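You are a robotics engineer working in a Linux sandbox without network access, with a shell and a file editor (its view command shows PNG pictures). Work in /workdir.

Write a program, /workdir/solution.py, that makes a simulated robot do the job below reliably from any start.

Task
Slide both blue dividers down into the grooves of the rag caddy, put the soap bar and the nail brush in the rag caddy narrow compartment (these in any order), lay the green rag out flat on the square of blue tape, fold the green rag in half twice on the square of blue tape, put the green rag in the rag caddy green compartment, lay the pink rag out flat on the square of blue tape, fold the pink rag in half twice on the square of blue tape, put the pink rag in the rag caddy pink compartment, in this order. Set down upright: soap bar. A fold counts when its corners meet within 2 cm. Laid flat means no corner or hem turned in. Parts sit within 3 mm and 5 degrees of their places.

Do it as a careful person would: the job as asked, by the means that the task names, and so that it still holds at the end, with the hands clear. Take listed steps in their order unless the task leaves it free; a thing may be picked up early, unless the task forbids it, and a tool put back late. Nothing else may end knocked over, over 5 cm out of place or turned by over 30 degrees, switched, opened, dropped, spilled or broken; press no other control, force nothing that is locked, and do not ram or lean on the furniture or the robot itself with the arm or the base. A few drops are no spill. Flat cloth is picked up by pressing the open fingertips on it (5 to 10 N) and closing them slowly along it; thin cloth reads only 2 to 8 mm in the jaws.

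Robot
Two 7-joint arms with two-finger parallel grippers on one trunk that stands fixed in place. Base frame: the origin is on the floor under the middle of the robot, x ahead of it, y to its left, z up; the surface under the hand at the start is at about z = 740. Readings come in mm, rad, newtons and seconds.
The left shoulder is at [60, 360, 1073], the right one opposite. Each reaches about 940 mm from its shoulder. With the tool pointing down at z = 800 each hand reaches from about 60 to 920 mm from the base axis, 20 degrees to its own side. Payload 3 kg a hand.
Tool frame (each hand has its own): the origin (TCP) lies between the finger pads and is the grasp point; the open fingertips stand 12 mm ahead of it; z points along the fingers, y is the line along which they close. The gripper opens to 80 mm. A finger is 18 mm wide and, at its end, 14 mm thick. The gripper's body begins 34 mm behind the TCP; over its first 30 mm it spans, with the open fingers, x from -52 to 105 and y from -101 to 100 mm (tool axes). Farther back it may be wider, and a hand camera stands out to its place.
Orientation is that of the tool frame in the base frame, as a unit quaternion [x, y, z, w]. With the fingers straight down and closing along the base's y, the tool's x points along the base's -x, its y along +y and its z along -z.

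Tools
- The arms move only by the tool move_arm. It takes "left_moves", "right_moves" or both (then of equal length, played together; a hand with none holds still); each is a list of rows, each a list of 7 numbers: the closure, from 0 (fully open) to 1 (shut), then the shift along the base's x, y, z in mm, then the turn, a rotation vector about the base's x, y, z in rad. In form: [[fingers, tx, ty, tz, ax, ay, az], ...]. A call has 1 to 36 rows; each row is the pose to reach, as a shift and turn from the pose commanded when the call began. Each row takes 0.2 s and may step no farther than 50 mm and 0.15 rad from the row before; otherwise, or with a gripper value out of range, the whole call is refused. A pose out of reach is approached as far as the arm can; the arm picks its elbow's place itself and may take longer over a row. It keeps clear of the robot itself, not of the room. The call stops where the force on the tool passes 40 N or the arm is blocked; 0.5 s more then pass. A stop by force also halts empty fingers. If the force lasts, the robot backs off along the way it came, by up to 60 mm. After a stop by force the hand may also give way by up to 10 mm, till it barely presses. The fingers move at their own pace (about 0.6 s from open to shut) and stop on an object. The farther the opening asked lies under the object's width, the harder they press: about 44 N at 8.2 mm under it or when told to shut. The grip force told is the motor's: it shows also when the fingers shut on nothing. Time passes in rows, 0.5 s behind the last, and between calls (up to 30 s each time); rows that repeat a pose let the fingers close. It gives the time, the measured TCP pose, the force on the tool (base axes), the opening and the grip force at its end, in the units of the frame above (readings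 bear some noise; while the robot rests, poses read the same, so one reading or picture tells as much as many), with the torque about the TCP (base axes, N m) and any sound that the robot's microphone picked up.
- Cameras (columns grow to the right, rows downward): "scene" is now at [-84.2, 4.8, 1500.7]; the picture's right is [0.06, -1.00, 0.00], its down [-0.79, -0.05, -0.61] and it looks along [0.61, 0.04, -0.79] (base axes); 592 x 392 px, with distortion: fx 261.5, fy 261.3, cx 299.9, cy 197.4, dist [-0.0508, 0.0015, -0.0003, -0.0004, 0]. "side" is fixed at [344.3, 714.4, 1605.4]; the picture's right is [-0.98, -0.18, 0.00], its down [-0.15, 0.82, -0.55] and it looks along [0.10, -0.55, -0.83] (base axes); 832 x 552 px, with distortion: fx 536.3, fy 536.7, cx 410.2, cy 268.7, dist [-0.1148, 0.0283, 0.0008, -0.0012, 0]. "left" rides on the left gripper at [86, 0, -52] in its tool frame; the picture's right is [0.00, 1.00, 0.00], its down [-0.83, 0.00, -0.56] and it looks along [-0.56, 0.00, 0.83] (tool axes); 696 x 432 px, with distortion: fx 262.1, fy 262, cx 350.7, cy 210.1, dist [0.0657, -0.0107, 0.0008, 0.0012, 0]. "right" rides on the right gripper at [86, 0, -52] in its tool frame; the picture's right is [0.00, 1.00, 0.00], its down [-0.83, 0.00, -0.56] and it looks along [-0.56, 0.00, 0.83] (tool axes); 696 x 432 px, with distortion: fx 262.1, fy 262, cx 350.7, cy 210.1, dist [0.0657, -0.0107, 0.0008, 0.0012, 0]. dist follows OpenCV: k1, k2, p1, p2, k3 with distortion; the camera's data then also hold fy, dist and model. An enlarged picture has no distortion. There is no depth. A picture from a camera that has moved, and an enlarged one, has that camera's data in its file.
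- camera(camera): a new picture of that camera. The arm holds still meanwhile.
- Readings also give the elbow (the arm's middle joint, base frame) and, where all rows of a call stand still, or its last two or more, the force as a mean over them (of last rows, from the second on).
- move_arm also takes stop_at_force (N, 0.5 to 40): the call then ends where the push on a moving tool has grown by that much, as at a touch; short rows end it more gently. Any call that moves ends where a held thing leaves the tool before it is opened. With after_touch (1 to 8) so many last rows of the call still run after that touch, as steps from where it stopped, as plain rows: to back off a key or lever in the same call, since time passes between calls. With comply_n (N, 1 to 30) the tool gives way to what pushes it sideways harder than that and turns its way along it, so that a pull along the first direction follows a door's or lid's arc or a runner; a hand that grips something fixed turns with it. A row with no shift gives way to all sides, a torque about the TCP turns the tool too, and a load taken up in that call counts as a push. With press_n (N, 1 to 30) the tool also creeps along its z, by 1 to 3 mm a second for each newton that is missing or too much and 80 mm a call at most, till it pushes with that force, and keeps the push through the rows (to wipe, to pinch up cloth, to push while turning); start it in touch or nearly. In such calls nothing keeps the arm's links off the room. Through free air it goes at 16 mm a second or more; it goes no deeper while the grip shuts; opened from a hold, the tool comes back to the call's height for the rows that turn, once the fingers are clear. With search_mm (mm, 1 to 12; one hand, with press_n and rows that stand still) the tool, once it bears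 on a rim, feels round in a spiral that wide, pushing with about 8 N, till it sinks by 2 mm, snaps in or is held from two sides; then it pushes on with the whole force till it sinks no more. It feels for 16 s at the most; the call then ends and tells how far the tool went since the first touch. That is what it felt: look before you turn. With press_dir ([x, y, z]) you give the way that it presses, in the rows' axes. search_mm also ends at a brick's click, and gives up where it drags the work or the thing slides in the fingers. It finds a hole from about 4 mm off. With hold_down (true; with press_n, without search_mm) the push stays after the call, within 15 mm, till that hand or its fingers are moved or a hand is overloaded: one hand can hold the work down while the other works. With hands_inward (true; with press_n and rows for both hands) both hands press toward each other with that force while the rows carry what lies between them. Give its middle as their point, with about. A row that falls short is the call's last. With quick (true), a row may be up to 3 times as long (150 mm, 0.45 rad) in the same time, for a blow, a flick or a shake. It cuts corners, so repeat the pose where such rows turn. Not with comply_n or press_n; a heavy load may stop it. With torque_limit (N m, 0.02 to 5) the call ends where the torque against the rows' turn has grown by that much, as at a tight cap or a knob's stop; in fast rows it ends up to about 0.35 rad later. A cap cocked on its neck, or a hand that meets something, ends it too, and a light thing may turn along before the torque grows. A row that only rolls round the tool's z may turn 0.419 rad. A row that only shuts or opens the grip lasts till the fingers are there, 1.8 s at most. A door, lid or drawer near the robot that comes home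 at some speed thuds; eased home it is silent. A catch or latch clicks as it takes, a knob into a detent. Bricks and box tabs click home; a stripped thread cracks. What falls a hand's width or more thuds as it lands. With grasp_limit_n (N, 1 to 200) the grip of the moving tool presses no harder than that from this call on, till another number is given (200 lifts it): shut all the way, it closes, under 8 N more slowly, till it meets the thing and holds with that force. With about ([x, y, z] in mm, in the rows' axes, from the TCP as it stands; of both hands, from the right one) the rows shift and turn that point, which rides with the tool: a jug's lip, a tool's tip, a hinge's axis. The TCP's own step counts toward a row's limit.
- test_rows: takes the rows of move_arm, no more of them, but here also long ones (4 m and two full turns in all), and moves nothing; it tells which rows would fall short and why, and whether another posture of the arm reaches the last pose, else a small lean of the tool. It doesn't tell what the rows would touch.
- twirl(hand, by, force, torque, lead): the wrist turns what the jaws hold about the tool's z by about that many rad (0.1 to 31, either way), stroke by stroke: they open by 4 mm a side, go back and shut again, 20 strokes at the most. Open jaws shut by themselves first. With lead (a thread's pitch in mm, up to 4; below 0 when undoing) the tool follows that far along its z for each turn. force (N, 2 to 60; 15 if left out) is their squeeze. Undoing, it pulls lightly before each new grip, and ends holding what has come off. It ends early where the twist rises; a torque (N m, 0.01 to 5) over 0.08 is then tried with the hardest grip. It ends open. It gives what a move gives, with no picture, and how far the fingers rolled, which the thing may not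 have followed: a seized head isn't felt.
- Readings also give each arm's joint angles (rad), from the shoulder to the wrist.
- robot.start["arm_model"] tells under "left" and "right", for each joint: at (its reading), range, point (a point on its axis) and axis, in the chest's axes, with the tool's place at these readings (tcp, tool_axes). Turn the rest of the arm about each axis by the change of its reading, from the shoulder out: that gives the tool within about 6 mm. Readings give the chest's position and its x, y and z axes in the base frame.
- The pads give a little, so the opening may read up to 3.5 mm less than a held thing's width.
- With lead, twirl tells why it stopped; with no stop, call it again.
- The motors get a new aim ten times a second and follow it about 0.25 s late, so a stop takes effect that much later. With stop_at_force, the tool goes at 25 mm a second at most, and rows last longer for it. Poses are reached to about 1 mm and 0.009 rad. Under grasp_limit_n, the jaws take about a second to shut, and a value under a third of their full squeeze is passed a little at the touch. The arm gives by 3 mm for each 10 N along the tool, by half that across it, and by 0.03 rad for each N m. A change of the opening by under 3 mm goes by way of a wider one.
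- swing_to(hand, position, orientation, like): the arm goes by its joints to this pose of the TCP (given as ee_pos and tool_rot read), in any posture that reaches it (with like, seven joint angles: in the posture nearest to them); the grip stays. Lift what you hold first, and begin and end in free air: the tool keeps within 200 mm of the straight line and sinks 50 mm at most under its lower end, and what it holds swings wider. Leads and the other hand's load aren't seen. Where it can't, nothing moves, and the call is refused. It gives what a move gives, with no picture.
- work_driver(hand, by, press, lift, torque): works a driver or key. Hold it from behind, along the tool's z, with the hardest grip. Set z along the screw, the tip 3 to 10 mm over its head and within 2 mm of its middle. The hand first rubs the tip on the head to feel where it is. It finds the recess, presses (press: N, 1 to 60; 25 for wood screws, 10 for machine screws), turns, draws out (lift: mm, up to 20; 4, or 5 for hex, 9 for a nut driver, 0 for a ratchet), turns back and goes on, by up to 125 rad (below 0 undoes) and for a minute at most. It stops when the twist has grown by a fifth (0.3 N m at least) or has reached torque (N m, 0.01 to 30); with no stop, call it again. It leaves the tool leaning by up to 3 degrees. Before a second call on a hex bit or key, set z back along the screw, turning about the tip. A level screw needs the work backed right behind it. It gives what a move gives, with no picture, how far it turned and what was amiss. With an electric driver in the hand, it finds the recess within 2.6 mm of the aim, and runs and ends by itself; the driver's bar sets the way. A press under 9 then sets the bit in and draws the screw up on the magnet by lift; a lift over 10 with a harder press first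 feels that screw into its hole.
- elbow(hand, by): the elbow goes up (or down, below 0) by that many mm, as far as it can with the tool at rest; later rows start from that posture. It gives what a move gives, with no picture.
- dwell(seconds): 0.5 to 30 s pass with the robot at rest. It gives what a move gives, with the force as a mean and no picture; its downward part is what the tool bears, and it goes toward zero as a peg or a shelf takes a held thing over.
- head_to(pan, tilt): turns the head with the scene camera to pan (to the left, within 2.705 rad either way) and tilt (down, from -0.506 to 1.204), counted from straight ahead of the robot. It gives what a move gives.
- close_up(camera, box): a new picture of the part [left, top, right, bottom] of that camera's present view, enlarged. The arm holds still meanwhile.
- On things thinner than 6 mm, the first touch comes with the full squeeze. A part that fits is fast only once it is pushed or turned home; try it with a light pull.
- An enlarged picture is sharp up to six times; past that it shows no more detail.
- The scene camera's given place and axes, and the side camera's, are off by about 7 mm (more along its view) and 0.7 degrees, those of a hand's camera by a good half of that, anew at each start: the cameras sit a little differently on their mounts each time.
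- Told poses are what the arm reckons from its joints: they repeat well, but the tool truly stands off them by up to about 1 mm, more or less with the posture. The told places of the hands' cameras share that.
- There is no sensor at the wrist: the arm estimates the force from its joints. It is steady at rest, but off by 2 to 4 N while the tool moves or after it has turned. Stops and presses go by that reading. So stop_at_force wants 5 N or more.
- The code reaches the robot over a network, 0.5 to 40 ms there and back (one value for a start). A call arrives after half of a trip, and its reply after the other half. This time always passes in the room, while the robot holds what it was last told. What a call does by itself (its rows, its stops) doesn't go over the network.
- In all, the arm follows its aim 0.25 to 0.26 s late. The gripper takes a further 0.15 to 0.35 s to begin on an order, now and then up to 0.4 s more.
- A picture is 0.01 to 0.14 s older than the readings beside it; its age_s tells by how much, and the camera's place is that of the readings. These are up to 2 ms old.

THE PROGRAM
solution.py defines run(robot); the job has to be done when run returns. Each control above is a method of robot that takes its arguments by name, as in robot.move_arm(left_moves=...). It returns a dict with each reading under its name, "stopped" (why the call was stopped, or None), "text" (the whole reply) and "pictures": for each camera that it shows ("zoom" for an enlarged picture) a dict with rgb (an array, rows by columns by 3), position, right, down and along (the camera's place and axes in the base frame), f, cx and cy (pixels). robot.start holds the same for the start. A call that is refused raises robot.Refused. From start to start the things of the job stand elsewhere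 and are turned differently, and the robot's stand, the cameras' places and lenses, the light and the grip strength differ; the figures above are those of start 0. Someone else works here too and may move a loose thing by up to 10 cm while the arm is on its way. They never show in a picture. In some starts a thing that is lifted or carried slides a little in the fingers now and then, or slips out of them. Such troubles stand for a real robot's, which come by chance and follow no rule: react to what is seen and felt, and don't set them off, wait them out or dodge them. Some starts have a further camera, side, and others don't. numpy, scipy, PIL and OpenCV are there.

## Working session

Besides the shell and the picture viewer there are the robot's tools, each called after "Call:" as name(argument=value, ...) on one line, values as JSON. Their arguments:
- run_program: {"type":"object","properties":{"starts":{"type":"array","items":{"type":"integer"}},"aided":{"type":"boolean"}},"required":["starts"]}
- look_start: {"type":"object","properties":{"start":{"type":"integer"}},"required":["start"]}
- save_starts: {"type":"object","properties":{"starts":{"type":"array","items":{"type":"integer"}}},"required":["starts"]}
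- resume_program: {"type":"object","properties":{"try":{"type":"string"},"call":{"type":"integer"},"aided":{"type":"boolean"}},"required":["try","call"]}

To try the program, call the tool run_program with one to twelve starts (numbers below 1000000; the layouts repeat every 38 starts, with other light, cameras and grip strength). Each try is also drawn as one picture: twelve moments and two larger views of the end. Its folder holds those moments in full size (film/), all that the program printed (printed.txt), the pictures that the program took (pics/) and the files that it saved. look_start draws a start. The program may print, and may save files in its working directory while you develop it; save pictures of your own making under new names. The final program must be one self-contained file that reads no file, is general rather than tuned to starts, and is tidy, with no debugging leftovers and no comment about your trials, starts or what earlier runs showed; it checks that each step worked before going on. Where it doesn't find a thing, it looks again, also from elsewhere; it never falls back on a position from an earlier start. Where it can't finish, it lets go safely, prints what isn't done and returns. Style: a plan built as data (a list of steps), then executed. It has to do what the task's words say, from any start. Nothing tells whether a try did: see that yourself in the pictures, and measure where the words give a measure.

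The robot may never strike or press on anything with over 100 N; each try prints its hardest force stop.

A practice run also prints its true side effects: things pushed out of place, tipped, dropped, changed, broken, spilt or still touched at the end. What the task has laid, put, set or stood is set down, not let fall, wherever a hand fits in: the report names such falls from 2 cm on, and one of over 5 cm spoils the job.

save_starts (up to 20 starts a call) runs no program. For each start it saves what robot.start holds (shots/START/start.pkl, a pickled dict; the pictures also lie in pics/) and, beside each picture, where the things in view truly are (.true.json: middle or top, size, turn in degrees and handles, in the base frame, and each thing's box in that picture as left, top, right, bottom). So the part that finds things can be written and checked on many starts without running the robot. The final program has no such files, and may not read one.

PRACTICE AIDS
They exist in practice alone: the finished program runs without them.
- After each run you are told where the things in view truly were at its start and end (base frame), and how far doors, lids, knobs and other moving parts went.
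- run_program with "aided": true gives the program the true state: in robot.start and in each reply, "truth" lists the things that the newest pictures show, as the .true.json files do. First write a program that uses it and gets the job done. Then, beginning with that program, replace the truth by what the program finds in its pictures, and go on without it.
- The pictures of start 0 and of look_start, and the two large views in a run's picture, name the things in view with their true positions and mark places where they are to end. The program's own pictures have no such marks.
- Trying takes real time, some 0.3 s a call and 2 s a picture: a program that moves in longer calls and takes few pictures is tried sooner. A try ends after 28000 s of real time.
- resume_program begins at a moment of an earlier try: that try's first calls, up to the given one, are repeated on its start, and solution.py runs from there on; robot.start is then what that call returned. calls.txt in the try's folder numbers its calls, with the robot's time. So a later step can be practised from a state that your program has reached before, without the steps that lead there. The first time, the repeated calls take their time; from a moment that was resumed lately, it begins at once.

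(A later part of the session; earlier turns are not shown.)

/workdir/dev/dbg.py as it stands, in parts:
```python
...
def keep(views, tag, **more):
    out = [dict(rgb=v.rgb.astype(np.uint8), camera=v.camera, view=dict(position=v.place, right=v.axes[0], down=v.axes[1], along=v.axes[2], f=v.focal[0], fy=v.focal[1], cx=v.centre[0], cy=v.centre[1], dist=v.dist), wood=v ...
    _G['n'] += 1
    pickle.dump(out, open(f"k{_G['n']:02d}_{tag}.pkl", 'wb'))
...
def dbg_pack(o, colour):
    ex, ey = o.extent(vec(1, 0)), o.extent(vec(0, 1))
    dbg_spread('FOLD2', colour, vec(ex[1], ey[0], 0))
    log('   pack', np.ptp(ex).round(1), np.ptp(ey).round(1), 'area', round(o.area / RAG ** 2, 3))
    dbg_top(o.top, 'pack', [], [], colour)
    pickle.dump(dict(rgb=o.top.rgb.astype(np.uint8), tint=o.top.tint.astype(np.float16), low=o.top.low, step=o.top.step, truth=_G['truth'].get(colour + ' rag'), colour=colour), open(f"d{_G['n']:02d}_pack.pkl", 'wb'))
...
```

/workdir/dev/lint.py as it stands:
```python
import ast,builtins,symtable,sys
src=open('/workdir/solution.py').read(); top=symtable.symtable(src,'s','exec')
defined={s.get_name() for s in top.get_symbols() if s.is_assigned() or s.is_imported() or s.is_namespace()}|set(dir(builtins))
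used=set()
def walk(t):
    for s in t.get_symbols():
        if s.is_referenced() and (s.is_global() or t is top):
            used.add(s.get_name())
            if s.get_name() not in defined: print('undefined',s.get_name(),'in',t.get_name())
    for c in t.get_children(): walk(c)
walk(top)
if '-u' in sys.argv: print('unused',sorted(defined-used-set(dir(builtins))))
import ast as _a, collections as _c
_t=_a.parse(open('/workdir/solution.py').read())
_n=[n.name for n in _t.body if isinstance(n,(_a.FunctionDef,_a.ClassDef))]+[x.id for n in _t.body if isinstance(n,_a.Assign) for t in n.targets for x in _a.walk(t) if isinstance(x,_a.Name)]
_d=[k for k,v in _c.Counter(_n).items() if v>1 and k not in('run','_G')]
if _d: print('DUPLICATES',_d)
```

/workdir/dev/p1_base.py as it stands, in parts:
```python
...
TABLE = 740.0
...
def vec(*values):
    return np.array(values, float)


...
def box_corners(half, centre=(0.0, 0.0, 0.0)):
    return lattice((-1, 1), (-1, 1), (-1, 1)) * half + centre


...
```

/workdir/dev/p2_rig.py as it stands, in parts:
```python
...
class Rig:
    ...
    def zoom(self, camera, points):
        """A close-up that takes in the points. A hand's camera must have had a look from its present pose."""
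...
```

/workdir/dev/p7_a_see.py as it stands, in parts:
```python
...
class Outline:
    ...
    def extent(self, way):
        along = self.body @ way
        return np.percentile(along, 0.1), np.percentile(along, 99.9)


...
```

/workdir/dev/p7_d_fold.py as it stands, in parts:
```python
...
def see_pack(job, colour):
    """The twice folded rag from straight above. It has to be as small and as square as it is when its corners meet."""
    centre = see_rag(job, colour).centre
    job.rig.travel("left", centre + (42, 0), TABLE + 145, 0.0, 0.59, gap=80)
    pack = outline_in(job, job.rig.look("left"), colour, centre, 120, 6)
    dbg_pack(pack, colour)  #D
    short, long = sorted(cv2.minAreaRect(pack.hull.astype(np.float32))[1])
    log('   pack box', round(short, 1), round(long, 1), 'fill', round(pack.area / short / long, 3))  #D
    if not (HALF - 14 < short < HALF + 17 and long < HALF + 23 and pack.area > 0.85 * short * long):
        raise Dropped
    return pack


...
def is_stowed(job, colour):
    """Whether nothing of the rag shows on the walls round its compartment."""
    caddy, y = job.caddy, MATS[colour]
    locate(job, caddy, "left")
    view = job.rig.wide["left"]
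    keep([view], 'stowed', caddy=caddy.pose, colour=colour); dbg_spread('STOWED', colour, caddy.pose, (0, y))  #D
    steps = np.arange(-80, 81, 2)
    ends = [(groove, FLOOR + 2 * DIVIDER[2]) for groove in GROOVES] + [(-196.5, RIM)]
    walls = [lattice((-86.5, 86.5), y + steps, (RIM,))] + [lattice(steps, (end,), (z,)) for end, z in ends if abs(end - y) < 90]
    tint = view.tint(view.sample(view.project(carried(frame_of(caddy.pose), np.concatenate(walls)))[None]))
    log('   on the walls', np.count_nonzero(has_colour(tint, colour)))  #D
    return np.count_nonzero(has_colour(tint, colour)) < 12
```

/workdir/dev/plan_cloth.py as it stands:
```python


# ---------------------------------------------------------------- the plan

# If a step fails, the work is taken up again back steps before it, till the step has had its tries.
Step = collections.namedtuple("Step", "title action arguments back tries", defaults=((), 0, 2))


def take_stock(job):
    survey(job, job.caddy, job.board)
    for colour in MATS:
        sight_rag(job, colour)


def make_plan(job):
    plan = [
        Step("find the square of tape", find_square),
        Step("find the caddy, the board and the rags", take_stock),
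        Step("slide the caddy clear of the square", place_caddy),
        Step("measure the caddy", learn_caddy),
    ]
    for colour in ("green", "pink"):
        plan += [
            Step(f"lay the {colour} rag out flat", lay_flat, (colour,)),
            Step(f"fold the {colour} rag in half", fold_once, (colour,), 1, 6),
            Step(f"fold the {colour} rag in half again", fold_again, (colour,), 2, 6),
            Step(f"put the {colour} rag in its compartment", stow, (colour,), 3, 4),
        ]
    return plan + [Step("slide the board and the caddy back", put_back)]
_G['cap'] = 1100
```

```bash
cd /workdir/dev; grep -n "def zoom" -A16 p2_rig.py; python3 - <<'E'
s=open('p7_d_fold.py').read()
s=s.replace("    dbg_pack(pack, colour)  #D\n","    dbg_pack(pack, colour); dbg_packzoom(job, pack, colour)  #D\n")
s=s.replace("    keep([view], 'stowed', caddy=caddy.pose, colour=colour); dbg_spread","    keep([view], 'stowed', caddy=caddy.pose, colour=colour); dbg_spread")
open('p7_d_fold.py','w').write(s)
open('dbg.py','a').write('''def dbg_packzoom(job, o, colour):
    c = vec(o.extent(vec(1, 0))[1] - 14, o.extent(vec(0, 1))[0] + 14, TABLE + 5)
    keep([job.rig.zoom('left', box_corners(vec(36, 36, 2), c))], 'corner', colour=colour)
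''')
E
./b.sh plan_cloth.py; python3 lint.py; grep -n "def box_corners" -A5 p1_base.py p3_fit.py
```

```text
273:    def zoom(self, camera, points):
274-        """A close-up that takes in the points. A hand's camera must have had a look from its present pose."""
275-        wide = self.wide[camera]
276-        wide.correct(self.fix[camera])
277-        pixels = wide.project(points).reshape(-1, 2)
278-        low, high = pixels.min(axis=0), pixels.max(axis=0)
279-        half = wide.size / 2 * np.clip(np.max((high - low + 4) / wide.size), 1 / 6, 1)
280-        middle = np.clip((low + high) / 2, half, wide.size - half)
281-        box = [int(v) for v in np.r_[np.floor(middle - half), np.floor(middle + half)]]
282-        picture = self.call("close_up", camera=camera, box=box)["pictures"]["zoom"]
283-        return View(picture, camera, self.fix[camera], self.wood[camera])
284-
285-    def overview(self, low, high):
286-        """The scene camera's close-up of a part of the table."""
287-        low, high = np.asarray(low, float), np.asarray(high, float)
288-        return self.zoom("scene", box_corners(at((high - low) / 2, 15), at((low + high) / 2, TABLE + 15)))
2880 lines
p1_base.py:113:def box_corners(half, centre=(0.0, 0.0, 0.0)):
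p1_base.py-114-    return lattice((-1, 1), (-1, 1), (-1, 1)) * half + centre
p1_base.py-115-
p1_base.py-116-
p1_base.py-117-def lattice(*axes):
p1_base.py-118-    """All points whose coordinates are taken from the axes."""
```

Call:
run_program(starts=[76,77,79,80,82,84,87,89,91,92,94,95], aided=true)

```text
start 76: the program ran to its end; ended at 965 s after 493 calls; force stops 0; side effects: none; picture: runs/112_start76/film.png
truly, at the start (base frame, mm): rag caddy middle [506.0, 347.0, 760.0], turned 117.0 degrees; divider middle [553.0, 33.0, 769.0], turned 16.0 degrees; divider middle [541.0, 76.0, 769.0], turned 16.0 degrees; soap bar middle [675.0, 90.0, 764.0], turned 106.0 degrees; rag caddy narrow compartment top [351.0, 269.0, 746.0], turned 117.0 degrees; nail brush middle [737.0, 107.0, 764.0], turned 106.0 degrees; green rag middle [355.0, -305.0, 757.0], its own corners [[285.0, -381.0, 741.0], [347.0, -305.0, 741.0], [380.0, -184.0, 741.0], [313.0, -342.0, 742.0]], 26% lying open; square of blue tape top [440.0, -40.0, 740.0], turned -90.0 degrees; rag caddy green compartment top [604.0, 396.0, 746.0], turned 117.0 degrees; pink rag middle [601.0, -301.0, 761.0], its own corners [[634.0, -337.0, 746.0], [663.0, -238.0, 766.0], [635.0, -249.0, 762.0], [533.0, -394.0, 741.0]], 29% lying open; rag caddy pink compartment top [449.0, 318.0, 746.0], turned 117.0 degrees; divider board middle [610.0, 72.0, 750.0], turned 16.0 degrees
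truly, at the end (base frame, mm): rag caddy middle [509.0, 348.0, 760.0], turned 117.0 degrees; divider middle [554.0, 34.0, 769.0], turned 16.0 degrees; divider middle [543.0, 77.0, 769.0], turned 16.0 degrees; soap bar middle [677.0, 91.0, 764.0], turned 106.0 degrees; rag caddy narrow compartment top [355.0, 268.0, 746.0], turned 117.0 degrees; nail brush middle [738.0, 108.0, 764.0], turned 105.0 degrees; green rag middle [593.0, 415.0, 753.0], its own corners [[648.0, 374.0, 771.0], [673.0, 394.0, 747.0], [670.0, 383.0, 748.0], [671.0, 370.0, 747.0]], 26% lying open; square of blue tape top [440.0, -40.0, 740.0], turned -90.0 degrees; rag caddy green compartment top [605.0, 398.0, 746.0], turned 117.0 degrees; pink rag middle [449.0, 331.0, 751.0], its own corners [[536.0, 316.0, 747.0], [528.0, 303.0, 749.0], [533.0, 300.0, 751.0], [525.0, 304.0, 768.0]], 27% lying open; rag caddy pink compartment top [451.0, 319.0, 746.0], turned 117.0 degrees

start 77: the program ran to its end; ended at 722 s after 385 calls; force stops 0; side effects: none; picture: runs/112_start77/film.png
truly, at the start (base frame, mm): rag caddy middle [593.0, 296.0, 760.0], turned -100.0 degrees; divider middle [679.0, 12.0, 769.0], turned -19.0 degrees; divider middle [693.0, 54.0, 769.0], turned -19.0 degrees; soap bar middle [812.0, -11.0, 764.0], turned 71.0 degrees; rag caddy narrow compartment top [764.0, 264.0, 746.0], turned -100.0 degrees; nail brush middle [872.0, -32.0, 764.0], turned 71.0 degrees; green rag middle [420.0, -421.0, 760.0], its own corners [[368.0, -492.0, 744.0], [411.0, -423.0, 741.0], [407.0, -301.0, 741.0], [412.0, -487.0, 762.0]], 24% lying open; square of blue tape top [490.0, -40.0, 740.0], turned -90.0 degrees; rag caddy green compartment top [486.0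, 316.0, 746.0], turned -100.0 degrees; pink rag middle [674.0, -333.0, 758.0], its own corners [[708.0, -378.0, 743.0], [728.0, -243.0, 744.0], [705.0, -269.0, 744.0], [608.0, -415.0, 741.0]], 30% lying open; rag caddy pink compartment top [657.0, 284.0, 746.0], turned -100.0 degrees; divider board middle [747.0, 12.0, 750.0], turned -19.0 degrees
truly, at the end (base frame, mm): rag caddy middle [592.0, 334.0, 760.0], turned -101.0 degrees; divider middle [679.0, 12.0, 769.0], turned -19.0 degrees; divider middle [693.0, 54.0, 769.0], turned -19.0 degrees; soap bar middle [811.0, -11.0, 764.0], turned 71.0 degrees; rag caddy narrow compartment top [762.0, 301.0, 746.0], turned -101.0 degrees; nail brush middle [872.0, -32.0, 764.0], turned 71.0 degrees; green rag middle [494.0, 367.0, 751.0], its own corners [[559.0, 304.0, 748.0], [545.0, 294.0, 748.0], [533.0, 288.0, 753.0], [550.0, 305.0, 750.0]], 27% lying open; square of blue tape top [490.0, -40.0, 740.0], turned -90.0 degrees; rag caddy green compartment top [485.0, 354.0, 746.0], turned -101.0 degrees; pink rag middle [658.0, 339.0, 751.0], its own corners [[708.0, 265.0, 748.0], [708.0, 268.0, 747.0], [710.0, 260.0, 754.0], [703.0, 264.0, 752.0]], 26% lying open; rag caddy pink compartment top [655.0, 322.0, 746.0], turned -101.0 degrees

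start 79: the program ran to its end; ended at 1102 s after 572 calls; force stops 6, the hardest at 40 N; side effects: none; picture: runs/112_start79/film.png
truly, at the start (base frame, mm): rag caddy middle [581.0, 298.0, 760.0], turned -88.0 degrees; divider middle [411.0, 23.0, 769.0], turned 4.0 degrees; divider middle [408.0, 67.0, 769.0], turned 4.0 degrees; soap bar middle [542.0, 54.0, 764.0], turned 94.0 degrees; rag caddy narrow compartment top [755.0, 303.0, 746.0], turned -88.0 degrees; nail brush middle [606.0, 59.0, 764.0], turned 94.0 degrees; green rag middle [343.0, -391.0, 760.0], its own corners [[272.0, -456.0, 743.0], [325.0, -395.0, 741.0], [350.0, -285.0, 741.0], [295.0, -420.0, 777.0]], 23% lying open; square of blue tape top [440.0, -90.0, 740.0], turned -90.0 degrees; rag caddy green compartment top [472.0, 295.0, 746.0], turned -88.0 degrees; pink rag middle [554.0, -365.0, 760.0], its own corners [[580.0, -396.0, 741.0], [568.0, -279.0, 743.0], [569.0, -268.0, 742.0], [457.0, -458.0, 741.0]], 35% lying open; rag caddy pink compartment top [646.0, 300.0, 746.0], turned -88.0 degrees; divider board middle [475.0, 50.0, 750.0], turned 4.0 degrees
truly, at the end (base frame, mm): rag caddy middle [581.0, 298.0, 760.0], turned -88.0 degrees; divider middle [844.0, -58.0, 769.0], turned 64.0 degrees; divider middle [804.0, -38.0, 769.0], turned 64.0 degrees; soap bar middle [884.0, 71.0, 764.0], turned 154.0 degrees; rag caddy narrow compartment top [755.0, 303.0, 746.0], turned -88.0 degrees; nail brush middle [912.0, 129.0, 764.0], turned 154.0 degrees; green rag middle [474.0, 306.0, 750.0], its own corners [[534.0, 243.0, 748.0], [532.0, 240.0, 751.0], [539.0, 240.0, 751.0], [535.0, 246.0, 747.0]], 25% lying open; square of blue tape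 top [440.0, -90.0, 740.0], turned -90.0 degrees; rag caddy green compartment top [472.0, 295.0, 746.0], turned -88.0 degrees; pink rag middle [442.0, -29.0, 746.0], its own corners [[521.0, -81.0, 741.0], [496.0, -102.0, 744.0], [495.0, -97.0, 742.0], [498.0, -87.0, 741.0]], 29% lying open; rag caddy pink compartment top [646.0, 300.0, 746.0], turned -88.0 degrees; divider board middle [854.0, 10.0, 750.0], turned 64.0 degrees
CAP

start 80: the program ran to its end; ended at 1101 s after 617 calls; force stops 0; side effects: rag pink is still touched; picture: runs/112_start80/film.png
truly, at the start (base frame, mm): rag caddy middle [596.0, 117.0, 760.0], turned 175.0 degrees; divider middle [883.0, -159.0, 769.0], turned 112.0 degrees; divider middle [842.0, -175.0, 769.0], turned 112.0 degrees; soap bar middle [813.0, -44.0, 764.0], turned -158.0 degrees; rag caddy narrow compartment top [581.0, -56.0, 746.0], turned 175.0 degrees; nail brush middle [790.0, 16.0, 764.0], turned -158.0 degrees; green rag middle [478.0, -373.0, 758.0], its own corners [[406.0, -459.0, 741.0], [445.0, -388.0, 741.0], [485.0, -248.0, 741.0], [468.0, -427.0, 747.0]], 28% lying open; square of blue tape top [540.0, -90.0, 740.0], turned -90.0 degrees; rag caddy green compartment top [606.0, 226.0, 746.0], turned 175.0 degrees; pink rag middle [676.0, -397.0, 759.0], its own corners [[706.0, -436.0, 741.0], [707.0, -299.0, 748.0], [643.0, -297.0, 741.0], [619.0, -527.0, 741.0]], 37% lying open; rag caddy pink compartment top [590.0, 53.0, 746.0], turned 175.0 degrees; divider board middle [838.0, -107.0, 750.0], turned 112.0 degrees
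truly, at the end (base frame, mm): rag caddy middle [597.0, 375.0, 760.0], turned 174.0 degrees; divider middle [883.0, -159.0, 769.0], turned 112.0 degrees; divider middle [842.0, -175.0, 769.0], turned 112.0 degrees; soap bar middle [813.0, -44.0, 764.0], turned -158.0 degrees; rag caddy narrow compartment top [579.0, 202.0, 746.0], turned 174.0 degrees; nail brush middle [790.0, 16.0, 764.0], turned -158.0 degrees; green rag middle [601.0, 486.0, 751.0], its own corners [[672.0, 542.0, 748.0], [675.0, 535.0, 755.0], [653.0, 555.0, 748.0], [671.0, 544.0, 747.0]], 28% lying open; square of blue tape top [540.0, -90.0, 740.0], turned -90.0 degrees; rag caddy green compartment top [608.0, 483.0, 746.0], turned 174.0 degrees; pink rag middle [640.0, -77.0, 744.0], its own corners [[697.0, 104.0, 746.0], [495.0, -38.0, 741.0], [638.0, -259.0, 741.0], [611.0, -120.0, 741.0]], 65% lying open; rag caddy pink compartment top [591.0, 311.0, 746.0], turned 174.0 degrees; divider board middle [838.0, -107.0, 750.0], turned 112.0 degrees
CAP

start 82: the program ran to its end; ended at 839 s after 443 calls; force stops 2, the hardest at 40 N; side effects: none; picture: runs/112_start82/film.png
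truly, at the start (base frame, mm): rag caddy middle [485.0, 325.0, 760.0], turned -81.0 degrees; divider middle [691.0, -114.0, 769.0], turned 7.0 degrees; divider middle [685.0, -70.0, 769.0], turned 7.0 degrees; soap bar middle [820.0, -76.0, 764.0], turned 97.0 degrees; rag caddy narrow compartment top [657.0, 351.0, 746.0], turned -81.0 degrees; nail brush middle [884.0, -68.0, 764.0], turned 97.0 degrees; green rag middle [362.0, -324.0, 758.0], its own corners [[298.0, -395.0, 741.0], [335.0, -336.0, 741.0], [378.0, -216.0, 741.0], [331.0, -315.0, 774.0]], 24% lying open; square of blue tape top [440.0, -90.0, 740.0], turned -90.0 degrees; rag caddy green compartment top [377.0, 308.0, 746.0], turned -81.0 degrees; pink rag middle [557.0, -342.0, 757.0], its own corners [[593.0, -379.0, 743.0], [603.0, -256.0, 748.0], [549.0, -236.0, 742.0], [483.0, -444.0, 741.0]], 36% lying open; rag caddy pink compartment top [549.0, 334.0, 746.0], turned -81.0 degrees; divider board middle [753.0, -84.0, 750.0], turned 7.0 degrees
truly, at the end (base frame, mm): rag caddy middle [514.0, 324.0, 760.0], turned -82.0 degrees; divider middle [690.0, -111.0, 769.0], turned 7.0 degrees; divider middle [685.0, -68.0, 769.0], turned 7.0 degrees; soap bar middle [820.0, -74.0, 764.0], turned 97.0 degrees; rag caddy narrow compartment top [686.0, 347.0, 746.0], turned -82.0 degrees; nail brush middle [883.0, -67.0, 764.0], turned 97.0 degrees; green rag middle [404.0, 326.0, 751.0], its own corners [[468.0, 269.0, 748.0], [465.0, 264.0, 749.0], [479.0, 269.0, 747.0], [470.0, 273.0, 748.0]], 27% lying open; square of blue tape top [440.0, -90.0, 740.0], turned -90.0 degrees; rag caddy green compartment top [406.0, 310.0, 746.0], turned -82.0 degrees; pink rag middle [572.0, 350.0,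 752.0], its own corners [[630.0, 286.0, 754.0], [636.0, 292.0, 750.0], [649.0, 296.0, 747.0], [629.0, 285.0, 757.0]], 25% lying open; rag caddy pink compartment top [578.0, 333.0, 746.0], turned -82.0 degrees

start 84: the program ran to its end; ended at 1102 s after 566 calls; force stops 3, the hardest at 40 N; side effects: rag green is still touched; picture: runs/112_start84/film.png
truly, at the start (base frame, mm): rag caddy middle [353.0, 32.0, 760.0], turned -165.0 degrees; divider middle [660.0, -23.0, 769.0], turned -84.0 degrees; divider middle [704.0, -19.0, 769.0], turned -84.0 degrees; soap bar middle [695.0, -153.0, 764.0], turned 6.0 degrees; rag caddy narrow compartment top [396.0, -136.0, 746.0], turned -165.0 degrees; nail brush middle [701.0, -217.0, 764.0], turned 6.0 degrees; green rag middle [272.0, -387.0, 759.0], its own corners [[196.0, -436.0, 741.0], [257.0, -386.0, 741.0], [295.0, -272.0, 741.0], [273.0, -456.0, 771.0]], 24% lying open; square of blue tape top [390.0, -90.0, 740.0], turned -90.0 degrees; rag caddy green compartment top [325.0, 137.0, 746.0], turned -165.0 degrees; pink rag middle [471.0, -445.0, 757.0], its own corners [[495.0, -495.0, 741.0], [538.0, -373.0, 744.0], [495.0, -395.0, 752.0], [404.0, -513.0, 742.0]], 32% lying open; rag caddy pink compartment top [369.0, -31.0, 746.0], turned -165.0 degrees; divider board middle [688.0, -86.0, 750.0], turned -84.0 degrees
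truly, at the end (base frame, mm): rag caddy middle [473.0, 392.0, 760.0], turned -166.0 degrees; divider middle [778.0, -44.0, 769.0], turned -84.0 degrees; divider middle [822.0, -40.0, 769.0], turned -84.0 degrees; soap bar middle [812.0, -175.0, 764.0], turned 6.0 degrees; rag caddy narrow compartment top [514.0, 224.0, 746.0], turned -166.0 degrees; nail brush middle [819.0, -238.0, 764.0], turned 6.0 degrees; green rag middle [437.0, -250.0, 826.0], its own corners [[494.0, -261.0, 761.0], [483.0, -254.0, 754.0], [501.0, -241.0, 762.0], [487.0, -281.0, 776.0]], 8% lying open; square of blue tape top [390.0, -90.0, 740.0], turned -90.0 degrees; pink rag middle [471.0, -445.0, 757.0], its own corners [[495.0, -495.0, 741.0], [538.0, -373.0, 744.0], [495.0, -395.0, 752.0], [404.0, -513.0, 742.0]], 32% lying open; rag caddy pink compartment top [488.0, 329.0, 746.0], turned -166.0 degrees; divider board middle [806.0, -107.0, 750.0], turned -84.0 degrees
CAP

start 87: the program ran to its end; ended at 1078 s after 550 calls; force stops 3, the hardest at 40 N; side effects: none; picture: runs/112_start87/film.png
truly, at the start (base frame, mm): rag caddy middle [587.0, 206.0, 760.0], turned 129.0 degrees; divider middle [735.0, -208.0, 769.0], turned 34.0 degrees; divider middle [711.0, -171.0, 769.0], turned 34.0 degrees; soap bar middle [833.0, -115.0, 764.0], turned 124.0 degrees; rag caddy narrow compartment top [452.0, 96.0, 746.0], turned 129.0 degrees; nail brush middle [886.0, -79.0, 764.0], turned 124.0 degrees; green rag middle [377.0, -422.0, 760.0], its own corners [[313.0, -510.0, 741.0], [361.0, -428.0, 741.0], [377.0, -298.0, 741.0], [371.0, -479.0, 769.0]], 26% lying open; square of blue tape top [440.0, -90.0, 740.0], turned -90.0 degrees;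 rag caddy green compartment top [671.0, 274.0, 746.0], turned 129.0 degrees; pink rag middle [549.0, -456.0, 757.0], its own corners [[563.0, -496.0, 741.0], [595.0, -386.0, 741.0], [582.0, -393.0, 741.0], [485.0, -528.0, 741.0]], 33% lying open; rag caddy pink compartment top [537.0, 165.0, 746.0], turned 129.0 degrees; divider board middle [777.0, -153.0, 750.0], turned 34.0 degrees
truly, at the end (base frame, mm): rag caddy middle [587.0, 207.0, 760.0], turned 130.0 degrees; divider middle [735.0, -208.0, 769.0], turned 35.0 degrees; divider middle [710.0, -172.0, 769.0], turned 35.0 degrees; soap bar middle [832.0, -115.0, 764.0], turned 124.0 degrees; rag caddy narrow compartment top [454.0, 95.0, 746.0], turned 130.0 degrees; nail brush middle [885.0, -78.0, 764.0], turned 124.0 degrees; green rag middle [664.0, 291.0, 751.0], its own corners [[754.0, 295.0, 747.0], [754.0, 281.0, 754.0], [753.0, 286.0, 753.0], [751.0, 283.0, 747.0]], 27% lying open; square of blue tape top [440.0, -90.0, 740.0], turned -90.0 degrees; rag caddy green compartment top [670.0, 277.0, 746.0], turned 130.0 degrees; pink rag middle [531.0, 175.0, 751.0], its own corners [[625.0, 179.0, 749.0], [619.0, 177.0, 751.0], [615.0, 154.0, 754.0], [615.0, 158.0, 747.0]], 28% lying open; rag caddy pink compartment top [537.0, 165.0, 746.0], turned 130.0 degrees

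start 89: the program ran to its end; ended at 1100 s after 627 calls; force stops 1, the hardest at 40 N; side effects: rag green is still touched; picture: runs/112_start89/film.png
truly, at the start (base frame, mm): rag caddy middle [612.0, 223.0, 760.0], turned 75.0 degrees; divider middle [828.0, -83.0, 769.0], turned -94.0 degrees; divider middle [872.0, -86.0, 769.0], turned -94.0 degrees; soap bar middle [841.0, -217.0, 764.0], turned -4.0 degrees; rag caddy narrow compartment top [444.0, 267.0, 746.0], turned 75.0 degrees; nail brush middle [837.0, -281.0, 764.0], turned -4.0 degrees; green rag middle [351.0, -393.0, 757.0], its own corners [[315.0, -489.0, 741.0], [326.0, -415.0, 741.0], [320.0, -277.0, 741.0], [331.0, -465.0, 761.0]], 26% lying open; square of blue tape top [440.0, -90.0, 740.0], turned -90.0 degrees; rag caddy green compartment top [717.0, 196.0, 746.0], turned 75.0 degrees; pink rag middle [541.0, -398.0, 758.0], its own corners [[589.0, -446.0, 741.0], [600.0, -308.0, 748.0], [562.0, -336.0, 756.0], [459.0, -473.0, 741.0]], 36% lying open; rag caddy pink compartment top [549.0, 240.0, 746.0], turned 75.0 degrees
truly, at the end (base frame, mm): rag caddy middle [632.0, 285.0, 760.0], turned 75.0 degrees; divider middle [828.0, -83.0, 769.0], turned -94.0 degrees; divider middle [872.0, -86.0, 769.0], turned -94.0 degrees; soap bar middle [841.0, -217.0, 764.0], turned -4.0 degrees; rag caddy narrow compartment top [464.0, 329.0, 746.0], turned 75.0 degrees; nail brush middle [837.0, -281.0, 764.0], turned -4.0 degrees; green rag middle [669.0, -61.0, 745.0], its own corners [[735.0, 109.0, 761.0], [631.0, -70.0, 741.0], [650.0, -245.0, 741.0], [522.0, -27.0, 741.0]], 65% lying open; square of blue tape top [440.0, -90.0, 740.0], turned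 -90.0 degrees; rag caddy green compartment top [738.0, 258.0, 746.0], turned 75.0 degrees; pink rag middle [540.0, -398.0, 758.0], its own corners [[589.0, -446.0, 741.0], [600.0, -308.0, 748.0], [562.0, -337.0, 756.0], [456.0, -472.0, 741.0]], 36% lying open; rag caddy pink compartment top [570.0, 301.0, 746.0], turned 75.0 degrees; divider board middle [845.0, -149.0, 750.0], turned -94.0 degrees
CAP

start 91: the program ran to its end; ended at 1102 s after 574 calls; force stops 0; side effects: rag board is still touched; picture: runs/112_start91/film.png
truly, at the start (base frame, mm): rag caddy middle [595.0, 381.0, 760.0], turned -157.0 degrees; divider middle [456.0, 34.0, 769.0], turned -6.0 degrees; divider middle [461.0, 78.0, 769.0], turned -6.0 degrees; soap bar middle [591.0, 42.0, 764.0], turned 84.0 degrees; rag caddy narrow compartment top [663.0, 222.0, 746.0], turned -157.0 degrees; nail brush middle [654.0, 36.0, 764.0], turned 84.0 degrees; green rag middle [412.0, -363.0, 758.0], its own corners [[329.0, -404.0, 741.0], [396.0, -362.0, 741.0], [446.0, -252.0, 741.0], [351.0, -416.0, 757.0]], 25% lying open; square of blue tape top [490.0, -40.0, 740.0], turned -90.0 degrees; rag caddy green compartment top [552.0, 481.0, 746.0], turned -157.0 degrees; pink rag middle [646.0, -340.0, 758.0], its own corners [[669.0, -381.0, 741.0], [672.0, -261.0, 743.0], [626.0, -237.0, 741.0], [584.0, -453.0, 741.0]], 34% lying open; rag caddy pink compartment top [620.0, 322.0, 746.0], turned -157.0 degrees; divider board middle [523.0, 49.0, 750.0], turned -6.0 degrees
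truly, at the end (base frame, mm): rag caddy middle [595.0, 439.0, 760.0], turned -157.0 degrees; divider middle [456.0, 33.0, 769.0], turned -6.0 degrees; divider middle [461.0, 76.0, 769.0], turned -6.0 degrees; soap bar middle [591.0, 41.0, 764.0], turned 84.0 degrees; rag caddy narrow compartment top [663.0, 279.0, 746.0], turned -157.0 degrees; nail brush middle [654.0, 34.0, 764.0], turned 84.0 degrees; green rag middle [564.0, 546.0, 753.0], its own corners [[516.0, 457.0, 747.0], [504.0, 474.0, 748.0], [518.0, 482.0, 747.0], [539.0, 475.0, 749.0]], 28% lying open; square of blue tape top [490.0, -40.0, 740.0], turned -90.0 degrees; rag caddy green compartment top [553.0, 540.0, 746.0], turned -157.0 degrees; pink rag middle [632.0, 385.0, 751.0], its own corners [[575.0, 326.0, 749.0], [587.0, 320.0, 752.0], [589.0, 299.0, 747.0], [588.0, 303.0, 750.0]], 27% lying open; rag caddy pink compartment top [620.0, 380.0, 746.0], turned -157.0 degrees; divider board middle [523.0, 48.0, 750.0], turned -6.0 degrees
CAP

start 92: the program ran to its end; ended at 1102 s after 629 calls; force stops 0; side effects: rag green is still touched; picture: runs/112_start92/film.png
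truly, at the start (base frame, mm): rag caddy middle [470.0, 263.0, 760.0], turned -31.0 degrees; divider middle [788.0, 40.0, 769.0], turned 44.0 degrees; divider middle [758.0, 71.0, 769.0], turned 44.0 degrees; soap bar middle [869.0, 148.0, 764.0], turned 134.0 degrees; rag caddy narrow compartment top [559.0, 412.0, 746.0], turned -31.0 degrees; nail brush middle [915.0, 193.0, 764.0], turned 134.0 degrees; green rag middle [400.0, -414.0, 757.0], its own corners [[324.0, -495.0, 741.0], [386.0, -414.0, 741.0], [448.0, -299.0, 741.0], [341.0, -454.0, 747.0]], 27% lying open; square of blue tape top [490.0, -40.0, 740.0], turned -90.0 degrees; rag caddy green compartment top [414.0, 169.0, 746.0], turned -31.0 degrees; pink rag middle [652.0, -344.0, 757.0], its own corners [[683.0, -379.0, 741.0], [670.0, -256.0, 743.0], [629.0, -242.0, 762.0], [604.0, -472.0, 741.0]], 36% lying open; rag caddy pink compartment top [503.0, 318.0, 746.0], turned -31.0 degrees; divider board middle [820.0, 101.0, 750.0], turned 44.0 degrees
truly, at the end (base frame, mm): rag caddy middle [511.0, 440.0, 760.0], turned -32.0 degrees; divider middle [848.0, 98.0, 769.0], turned 44.0 degrees; divider middle [817.0, 129.0, 769.0], turned 44.0 degrees; soap bar middle [928.0, 206.0, 764.0], turned 134.0 degrees; rag caddy narrow compartment top [602.0, 588.0, 746.0], turned -32.0 degrees; nail brush middle [975.0, 250.0, 764.0], turned 134.0 degrees; green rag middle [527.0, 57.0, 1242.0], its own corners [[506.0, -44.0, 1185.0], [523.0, 98.0, 1259.0], [542.0, 13.0, 1229.0], [543.0, 45.0, 1219.0]], 13% lying open; square of blue tape top [490.0, -40.0, 740.0], turned -90.0 degrees; rag caddy green compartment top [454.0, 347.0, 746.0], turned -32.0 degrees; pink rag middle [652.0, -344.0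, 757.0], its own corners [[683.0, -379.0, 741.0], [670.0, -256.0, 743.0], [629.0, -242.0, 762.0], [604.0, -472.0, 741.0]], 36% lying open; rag caddy pink compartment top [545.0, 495.0, 746.0], turned -32.0 degrees
CAP

start 94: the program ran to its end; ended at 1102 s after 706 calls; force stops 13, the hardest at 40 N; side effects: rag green is still touched; picture: runs/112_start94/film.png
truly, at the start (base frame, mm): rag caddy middle [564.0, 298.0, 760.0], turned -17.0 degrees; divider middle [669.0, -39.0, 769.0], turned 4.0 degrees; divider middle [666.0, 5.0, 769.0], turned 4.0 degrees; soap bar middle [800.0, -7.0, 764.0], turned 94.0 degrees; rag caddy narrow compartment top [616.0, 463.0, 746.0], turned -17.0 degrees; nail brush middle [864.0, -2.0, 764.0], turned 94.0 degrees; green rag middle [494.0, -357.0, 757.0], its own corners [[426.0, -438.0, 743.0], [465.0, -370.0, 741.0], [523.0, -248.0, 741.0], [499.0, -369.0, 782.0]], 26% lying open; square of blue tape top [540.0, -90.0, 740.0], turned -90.0 degrees; rag caddy green compartment top [531.0, 194.0, 746.0], turned -17.0 degrees; pink rag middle [664.0, -430.0, 757.0], its own corners [[670.0, -453.0, 741.0], [691.0, -343.0, 744.0], [649.0, -323.0, 741.0], [575.0, -535.0, 742.0]], 39% lying open; rag caddy pink compartment top [583.0, 359.0, 746.0], turned -17.0 degrees
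truly, at the end (base frame, mm): rag caddy middle [560.0, 398.0, 760.0], turned -19.0 degrees; divider middle [846.0, -80.0, 769.0], turned 5.0 degrees; divider middle [843.0, -37.0, 769.0], turned 5.0 degrees; soap bar middle [977.0, -48.0, 764.0], turned 95.0 degrees; rag caddy narrow compartment top [617.0, 562.0, 746.0], turned -19.0 degrees; nail brush middle [1041.0, -43.0, 764.0], turned 95.0 degrees; green rag middle [518.0, 66.0, 1140.0], its own corners [[519.0, 52.0, 1076.0], [520.0, 50.0, 1288.0], [505.0, -6.0, 1086.0], [528.0, 107.0, 971.0]], 17% lying open; square of blue tape top [540.0, -90.0, 740.0], turned -90.0 degrees; rag caddy green compartment top [524.0, 295.0, 746.0], turned -19.0 degrees; pink rag middle [664.0, -430.0, 757.0], its own corners [[670.0, -453.0, 741.0], [691.0, -343.0, 744.0], [649.0, -323.0, 741.0], [575.0, -535.0, 742.0]], 39% lying open; rag caddy pink compartment top [581.0, 459.0, 746.0], turned -19.0 degrees
CAP

start 95: the program ran to its end; ended at 745 s after 401 calls; force stops 0; side effects: none; picture: runs/112_start95/film.png
truly, at the start (base frame, mm): rag caddy middle [538.0, 204.0, 760.0], turned 160.0 degrees; divider middle [798.0, 80.0, 769.0], turned 96.0 degrees; divider middle [754.0, 75.0, 769.0], turned 96.0 degrees; soap bar middle [761.0, 210.0, 764.0], turned -174.0 degrees; rag caddy narrow compartment top [478.0, 42.0, 746.0], turned 160.0 degrees; nail brush middle [754.0, 274.0, 764.0], turned -174.0 degrees; green rag middle [391.0, -340.0, 759.0], its own corners [[305.0, -371.0, 743.0], [381.0, -335.0, 741.0], [457.0, -239.0, 741.0], [366.0, -384.0, 774.0]], 23% lying open; square of blue tape top [490.0, -40.0, 740.0], turned -90.0 degrees; rag caddy green compartment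 top [576.0, 306.0, 746.0], turned 160.0 degrees; pink rag middle [631.0, -290.0, 758.0], its own corners [[641.0, -342.0, 741.0], [682.0, -203.0, 751.0], [659.0, -233.0, 766.0], [574.0, -400.0, 741.0]], 30% lying open; rag caddy pink compartment top [516.0, 144.0, 746.0], turned 160.0 degrees; divider board middle [769.0, 143.0, 750.0], turned 96.0 degrees
truly, at the end (base frame, mm): rag caddy middle [539.0, 204.0, 760.0], turned 160.0 degrees; divider middle [811.0, 80.0, 769.0], turned 96.0 degrees; divider middle [767.0, 76.0, 769.0], turned 96.0 degrees; soap bar middle [775.0, 210.0, 764.0], turned -174.0 degrees; rag caddy narrow compartment top [479.0, 41.0, 746.0], turned 160.0 degrees; nail brush middle [767.0, 274.0, 764.0], turned -174.0 degrees; green rag middle [549.0, 316.0, 755.0], its own corners [[621.0, 355.0, 747.0], [622.0, 345.0, 748.0], [629.0, 362.0, 748.0], [624.0, 368.0, 752.0]], 24% lying open; square of blue tape top [490.0, -40.0, 740.0], turned -90.0 degrees; rag caddy green compartment top [576.0, 306.0, 746.0], turned 160.0 degrees; pink rag middle [496.0, 149.0, 751.0], its own corners [[577.0, 187.0, 748.0], [582.0, 178.0, 747.0], [566.0, 208.0, 749.0], [575.0, 176.0, 755.0]], 27% lying open; rag caddy pink compartment top [517.0, 144.0, 746.0], turned 160.0 degrees
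```

```bash
cd /workdir; grep -h -c . runs/112_*/log.txt | tr '\n' ' '; for d in runs/112_*; do echo "== $d"; grep -E '=====|FOLD1|FOLD2|STOWED|pack box|SETBACK|TROUBLE|CRASH|DROPPED|CAP|done' $d/log.txt | grep -v 'find the\|slide the caddy\|measure the' | sed -E 's/ c[0-9]+ / /; s/===== //; s/corners.*//; s/\[\[.*//; s/the (green|pink) rag//' | cut -c1-70 | tr '\n' ';'; echo; done
```

```text
205 169 215 182 179 230 236 176 227 181 276 162 == runs/112_start76
58s lay  out flat;425s fold  in half;452s fold  in half again;452s FOLD1 miss [8.  0.1 4. ] [10.   4.1  1. ] ;503s FOLD2 green spread 35.8 ;503s    pack box 140.5 148.9 fill 0.928;503s put  in its compartment;512s FOLD2 green spread 35.8 ;512s    pack box 140.6 148.1 fill 0.932;535s FOLD2 green spread 34.2 ;535s    pack box 136.4 146.7 fill 0.95;563s STOWED green spread 40.6 ;563s lay  out flat;765s fold  in half;768s SETBACK fold_once 40.1 39.8;774s lay  out flat;774s fold  in half;805s fold  in half again;805s FOLD1 miss [-2.2 10.  19. ] [ 6.1 -2.9 11. ] ;860s FOLD2 pink spread 23.8 ;860s    pack box 144.3 146.3 fill 0.903;860s put  in its compartment;870s FOLD2 pink spread 23.8 ;870s    pack box 144.5 145.6 fill 0.904;898s STOWED pink spread 27.0 ;898s slide the board and the caddy back;965s done;
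== runs/112_start77
57s lay  out flat;253s fold  in half;278s fold  in half again;278s FOLD1 miss [9. 4. 0.] [6. 2. 2.] ;324s FOLD2 green spread 29.3 ;324s    pack box 139.0 150.0 fill 0.91;324s put  in its compartment;335s FOLD2 green spread 29.3 ;335s    pack box 139.3 149.9 fill 0.911;357s STOWED green spread 30.9 ;357s lay  out flat;382s DROPPED 79.9 0.9;406s DROPPED 40.0 0.0;556s fold  in half;587s fold  in half again;587s FOLD1 miss [11.  -2.2  2. ] [ 7.9 -4.1  1. ] ;646s FOLD2 pink spread 20.2 ;646s    pack box 140.9 141.1 fill 0.956;646s put  in its compartment;658s FOLD2 pink spread 20.2 ;658s    pack box 141.0 141.3 fill 0.954;681s STOWED pink spread 10.8 ;681s slide the board and the caddy back;722s done;
== runs/112_start79
41s lay  out flat;339s fold  in half;366s fold  in half again;366s FOLD1 miss [8. 4. 1.] [8. 2. 2.] ;420s FOLD2 green spread 16.6 ;420s    pack box 140.7 144.7 fill 0.929;420s put  in its compartment;430s FOLD2 green spread 16.6 ;430s    pack box 140.3 145.1 fill 0.925;443s SETBACK stow 0.0 23.9;448s lay  out flat;704s fold  in half;731s fold  in half again;731s FOLD1 miss [ 4. -1.  1.] [ 5. -1.  1.] ;785s FOLD2 green spread 15.4 ;785s    pack box 137.1 140.5 fill 0.967;785s put  in its compartment;795s FOLD2 green spread 15.4 ;795s    pack box 137.1 141.2 fill 0.963;823s STOWED green spread 8.2 ;823s lay  out flat;860s DROPPED 79.8 0.2;1032s fold  in half;1064s fold  in half again;1064s FOLD1 miss [ 5. -1.  1.] [ 6. -3.  0.] ;1100s CAP;
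== runs/112_start80
64s lay  out flat;220s fold  in half;248s fold  in half again;248s FOLD1 miss [ 3.9  8.  14. ] [7.  3.1 1. ] ;300s FOLD2 green spread 24.4 ;300s    pack box 142.7 143.8 fill 0.93;300s put  in its compartment;308s FOLD2 green spread 24.4 ;308s    pack box 142.7 143.4 fill 0.93;322s SETBACK stow 0.0 23.9;328s lay  out flat;684s fold  in half;711s fold  in half again;711s FOLD1 miss [ 5. -0.  1.] [5. 1. 2.] ;767s FOLD2 green spread 20.1 ;767s    pack box 138.8 140.7 fill 0.955;767s put  in its compartment;776s FOLD2 green spread 20.1 ;776s    pack box 138.6 140.0 fill 0.96;805s STOWED green spread 30.5 ;805s lay  out flat;974s DROPPED 0.5 35.6;1099s CAP;
== runs/112_start82
58s lay  out flat;314s fold  in half;339s fold  in half again;339s FOLD1 miss [ 5.  -0.9  1. ] [ 8.  -0.8  0. ] ;393s FOLD2 green spread 14.7 ;393s    pack box 141.5 144.0 fill 0.932;393s put  in its compartment;403s FOLD2 green spread 14.7 ;403s    pack box 141.6 144.2 fill 0.931;426s STOWED green spread 15.0 ;426s lay  out flat;449s DROPPED 80.1 0.6;689s fold  in half;716s fold  in half again;716s FOLD1 miss [7.  2.1 5. ] [8.  2.1 2. ] ;766s FOLD2 pink spread 12.8 ;766s    pack box 139.5 142.1 fill 0.919;766s put  in its compartment;776s FOLD2 pink spread 12.8 ;776s    pack box 137.6 144.1 fill 0.919;800s STOWED pink spread 24.9 ;800s slide the board and the caddy back;839s done;
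== runs/112_start84
77s lay  out flat;115s DROPPED 41.8 80.0;376s fold  in half;401s fold  in half again;401s FOLD1 miss [4.  1.1 4. ] [10.1 -5.8  2. ] ;452s FOLD2 green spread 54.9 ;452s    pack box 160.7 167.1 fill 0.767;452s SETBACK fold_again 80.0 24.0;458s lay  out flat;1044s fold  in half;1074s fold  in half again;1074s FOLD1 miss [-0.  7. 13.] [ 7. -1.  2.] ;1099s CAP;
== runs/112_start87
59s lay  out flat;360s fold  in half;386s fold  in half again;386s FOLD1 miss [9.  0.8 3. ] [6.  0.9 2. ] ;434s FOLD2 green spread 14.2 ;434s    pack box 140.1 142.4 fill 0.938;434s put  in its compartment;443s FOLD2 green spread 14.2 ;443s    pack box 140.0 142.5 fill 0.937;469s STOWED green spread 15.7 ;469s lay  out flat;871s fold  in half;903s fold  in half again;903s FOLD1 miss [-21.8  -7.5   0. ] [7.9 6.2 1. ] ;964s FOLD2 pink spread 22.4 ;964s    pack box 143.9 145.9 fill 0.922;964s put  in its compartment;973s FOLD2 pink spread 22.4 ;973s    pack box 144.1 145.4 fill 0.921;989s FOLD2 pink spread 24.2 ;989s    pack box 142.1 144.9 fill 0.925;1016s STOWED pink spread 27.4 ;1016s slide the board and the caddy back;1078s done;
== runs/112_start89
60s lay  out flat;260s fold  in half;286s fold  in half again;286s FOLD1 miss [7. 0. 4.] [10. -4.  4.] ;337s FOLD2 green spread 34.0 ;337s    pack box 151.2 151.3 fill 0.879;337s SETBACK fold_again 79.8 24.0;342s lay  out flat;722s fold  in half;748s fold  in half again;748s FOLD1 miss [10.  3.  0.] [7. 3. 1.] ;803s FOLD2 green spread 23.2 ;803s    pack box 139.4 146.2 fill 0.938;803s put  in its compartment;815s FOLD2 green spread 23.2 ;815s    pack box 140.6 146.0 fill 0.935;844s STOWED green spread 159.6 ;844s SETBACK stow 80.0 24.2;850s lay  out flat;1098s CAP;
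== runs/112_start91
59s lay  out flat;267s fold  in half;293s fold  in half again;293s FOLD1 miss [ 7. -1.  1.] [ 4. -8.  4.] ;344s FOLD2 green spread 30.5 ;344s    pack box 139.2 149.5 fill 0.945;344s put  in its compartment;352s FOLD2 green spread 30.5 ;352s    pack box 139.8 150.4 fill 0.939;368s FOLD2 green spread 26.2 ;368s    pack box 140.0 149.8 fill 0.932;382s SETBACK stow 0.0 24.3;386s lay  out flat;529s fold  in half;554s fold  in half again;554s FOLD1 miss [ 5.9 -4.1  1. ] [ 3.9 -8.1  3. ] ;603s FOLD2 green spread 34.1 ;603s    pack box 144.6 154.9 fill 0.876;603s put  in its compartment;611s FOLD2 green spread 34.1 ;611s    pack box 144.8 154.9 fill 0.877;627s FOLD2 green spread 33.5 ;627s    pack box 145.9 154.4 fill 0.89;652s STOWED green spread 35.0 ;652s lay  out flat;954s fold  in half;982s fold  in half again;982s FOLD1 miss [10.   2.1  0. ] [5. 3. 1.] ;1036s FOLD2 pink spread 10.5 ;1036s    pack box 137.2 138.6 fill 0.952;1036s put  in its compartment;1044s FOLD2 pink spread 10.5 ;1044s    pack box 137.0 138.6 fill 0.953;1068s STOWED pink spread 30.5 ;1068s slide the board and the caddy back;1095s CAP;
== runs/112_start92
62s lay  out flat;244s fold  in half;272s fold  in half again;272s FOLD1 miss [9. 4. 1.] [7. 2. 3.] ;319s FOLD2 green spread 37.1 ;319s    pack box 140.1 159.7 fill 0.872;319s SETBACK fold_again 79.6 23.9;325s lay  out flat;344s DROPPED 0.0 39.8;625s DROPPED 2.5 80.0;830s fold  in half;859s fold  in half again;859s FOLD1 miss [5. 0. 3.] [-9.  3.  0.] ;912s FOLD2 green spread 31.4 ;912s    pack box 139.9 141.5 fill 0.939;912s put  in its compartment;920s FOLD2 green spread 31.4 ;920s    pack box 140.1 141.7 fill 0.937;934s SETBACK stow 0.0 23.5;939s lay  out flat;1050s DROPPED 80.0 3.7;1100s CAP;
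== runs/112_start94
56s lay  out flat;249s fold  in half;276s fold  in half again;276s FOLD1 miss [ 8.  4. 10.] [-8. -3.  0.] ;331s FOLD2 green spread 17.0 ;331s    pack box 136.2 140.3 fill 0.966;331s put  in its compartment;340s FOLD2 green spread 17.0 ;340s    pack box 136.2 140.3 fill 0.969;368s STOWED green spread 21.7 ;368s SETBACK stow 79.6 23.8;372s lay  out flat;505s TROUBLE  is not in sight;508s lay  out flat;739s fold  in half;769s fold  in half again;769s FOLD1 miss [ 6. -3.  0.] [12. -9.  2.] ;821s FOLD2 green spread 22.9 ;821s    pack box 142.5 147.5 fill 0.92;821s put  in its compartment;830s FOLD2 green spread 22.9 ;830s    pack box 142.5 147.2 fill 0.921;858s STOWED green spread 168.0 ;858s SETBACK stow 79.9 23.8;863s lay  out flat;892s DROPPED 0.0 40.0;930s DROPPED 0.0 40.0;963s DROPPED 0.0 40.0;997s DROPPED 0.0 40.0;1033s DROPPED 0.0 40.0;1055s DROPPED 1.1 40.0;1100s CAP;
== runs/112_start95
63s lay  out flat;245s fold  in half;271s fold  in half again;271s FOLD1 miss [9. 3. 3.] [9. 1. 7.] ;334s FOLD2 green spread 22.0 ;334s    pack box 146.2 148.6 fill 0.904;334s put  in its compartment;342s FOLD2 green spread 22.0 ;342s    pack box 146.0 148.6 fill 0.905;360s FOLD2 green spread 22.0 ;360s    pack box 146.0 150.5 fill 0.897;382s FOLD2 green spread 21.4 ;382s    pack box 144.9 147.0 fill 0.895;408s STOWED green spread 22.4 ;408s lay  out flat;574s fold  in half;604s fold  in half again;604s FOLD1 miss [-12.  -2.   0.] [-6.  2.  1.] ;656s FOLD2 pink spread 33.2 ;656s    pack box 140.9 144.2 fill 0.943;656s put  in its compartment;665s FOLD2 pink spread 33.2 ;665s    pack box 141.3 144.8 fill 0.936;682s FOLD2 pink spread 33.0 ;682s    pack box 141.0 143.6 fill 0.935;710s STOWED pink spread 34.5 ;710s slide the board and the caddy back;745s done;
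```

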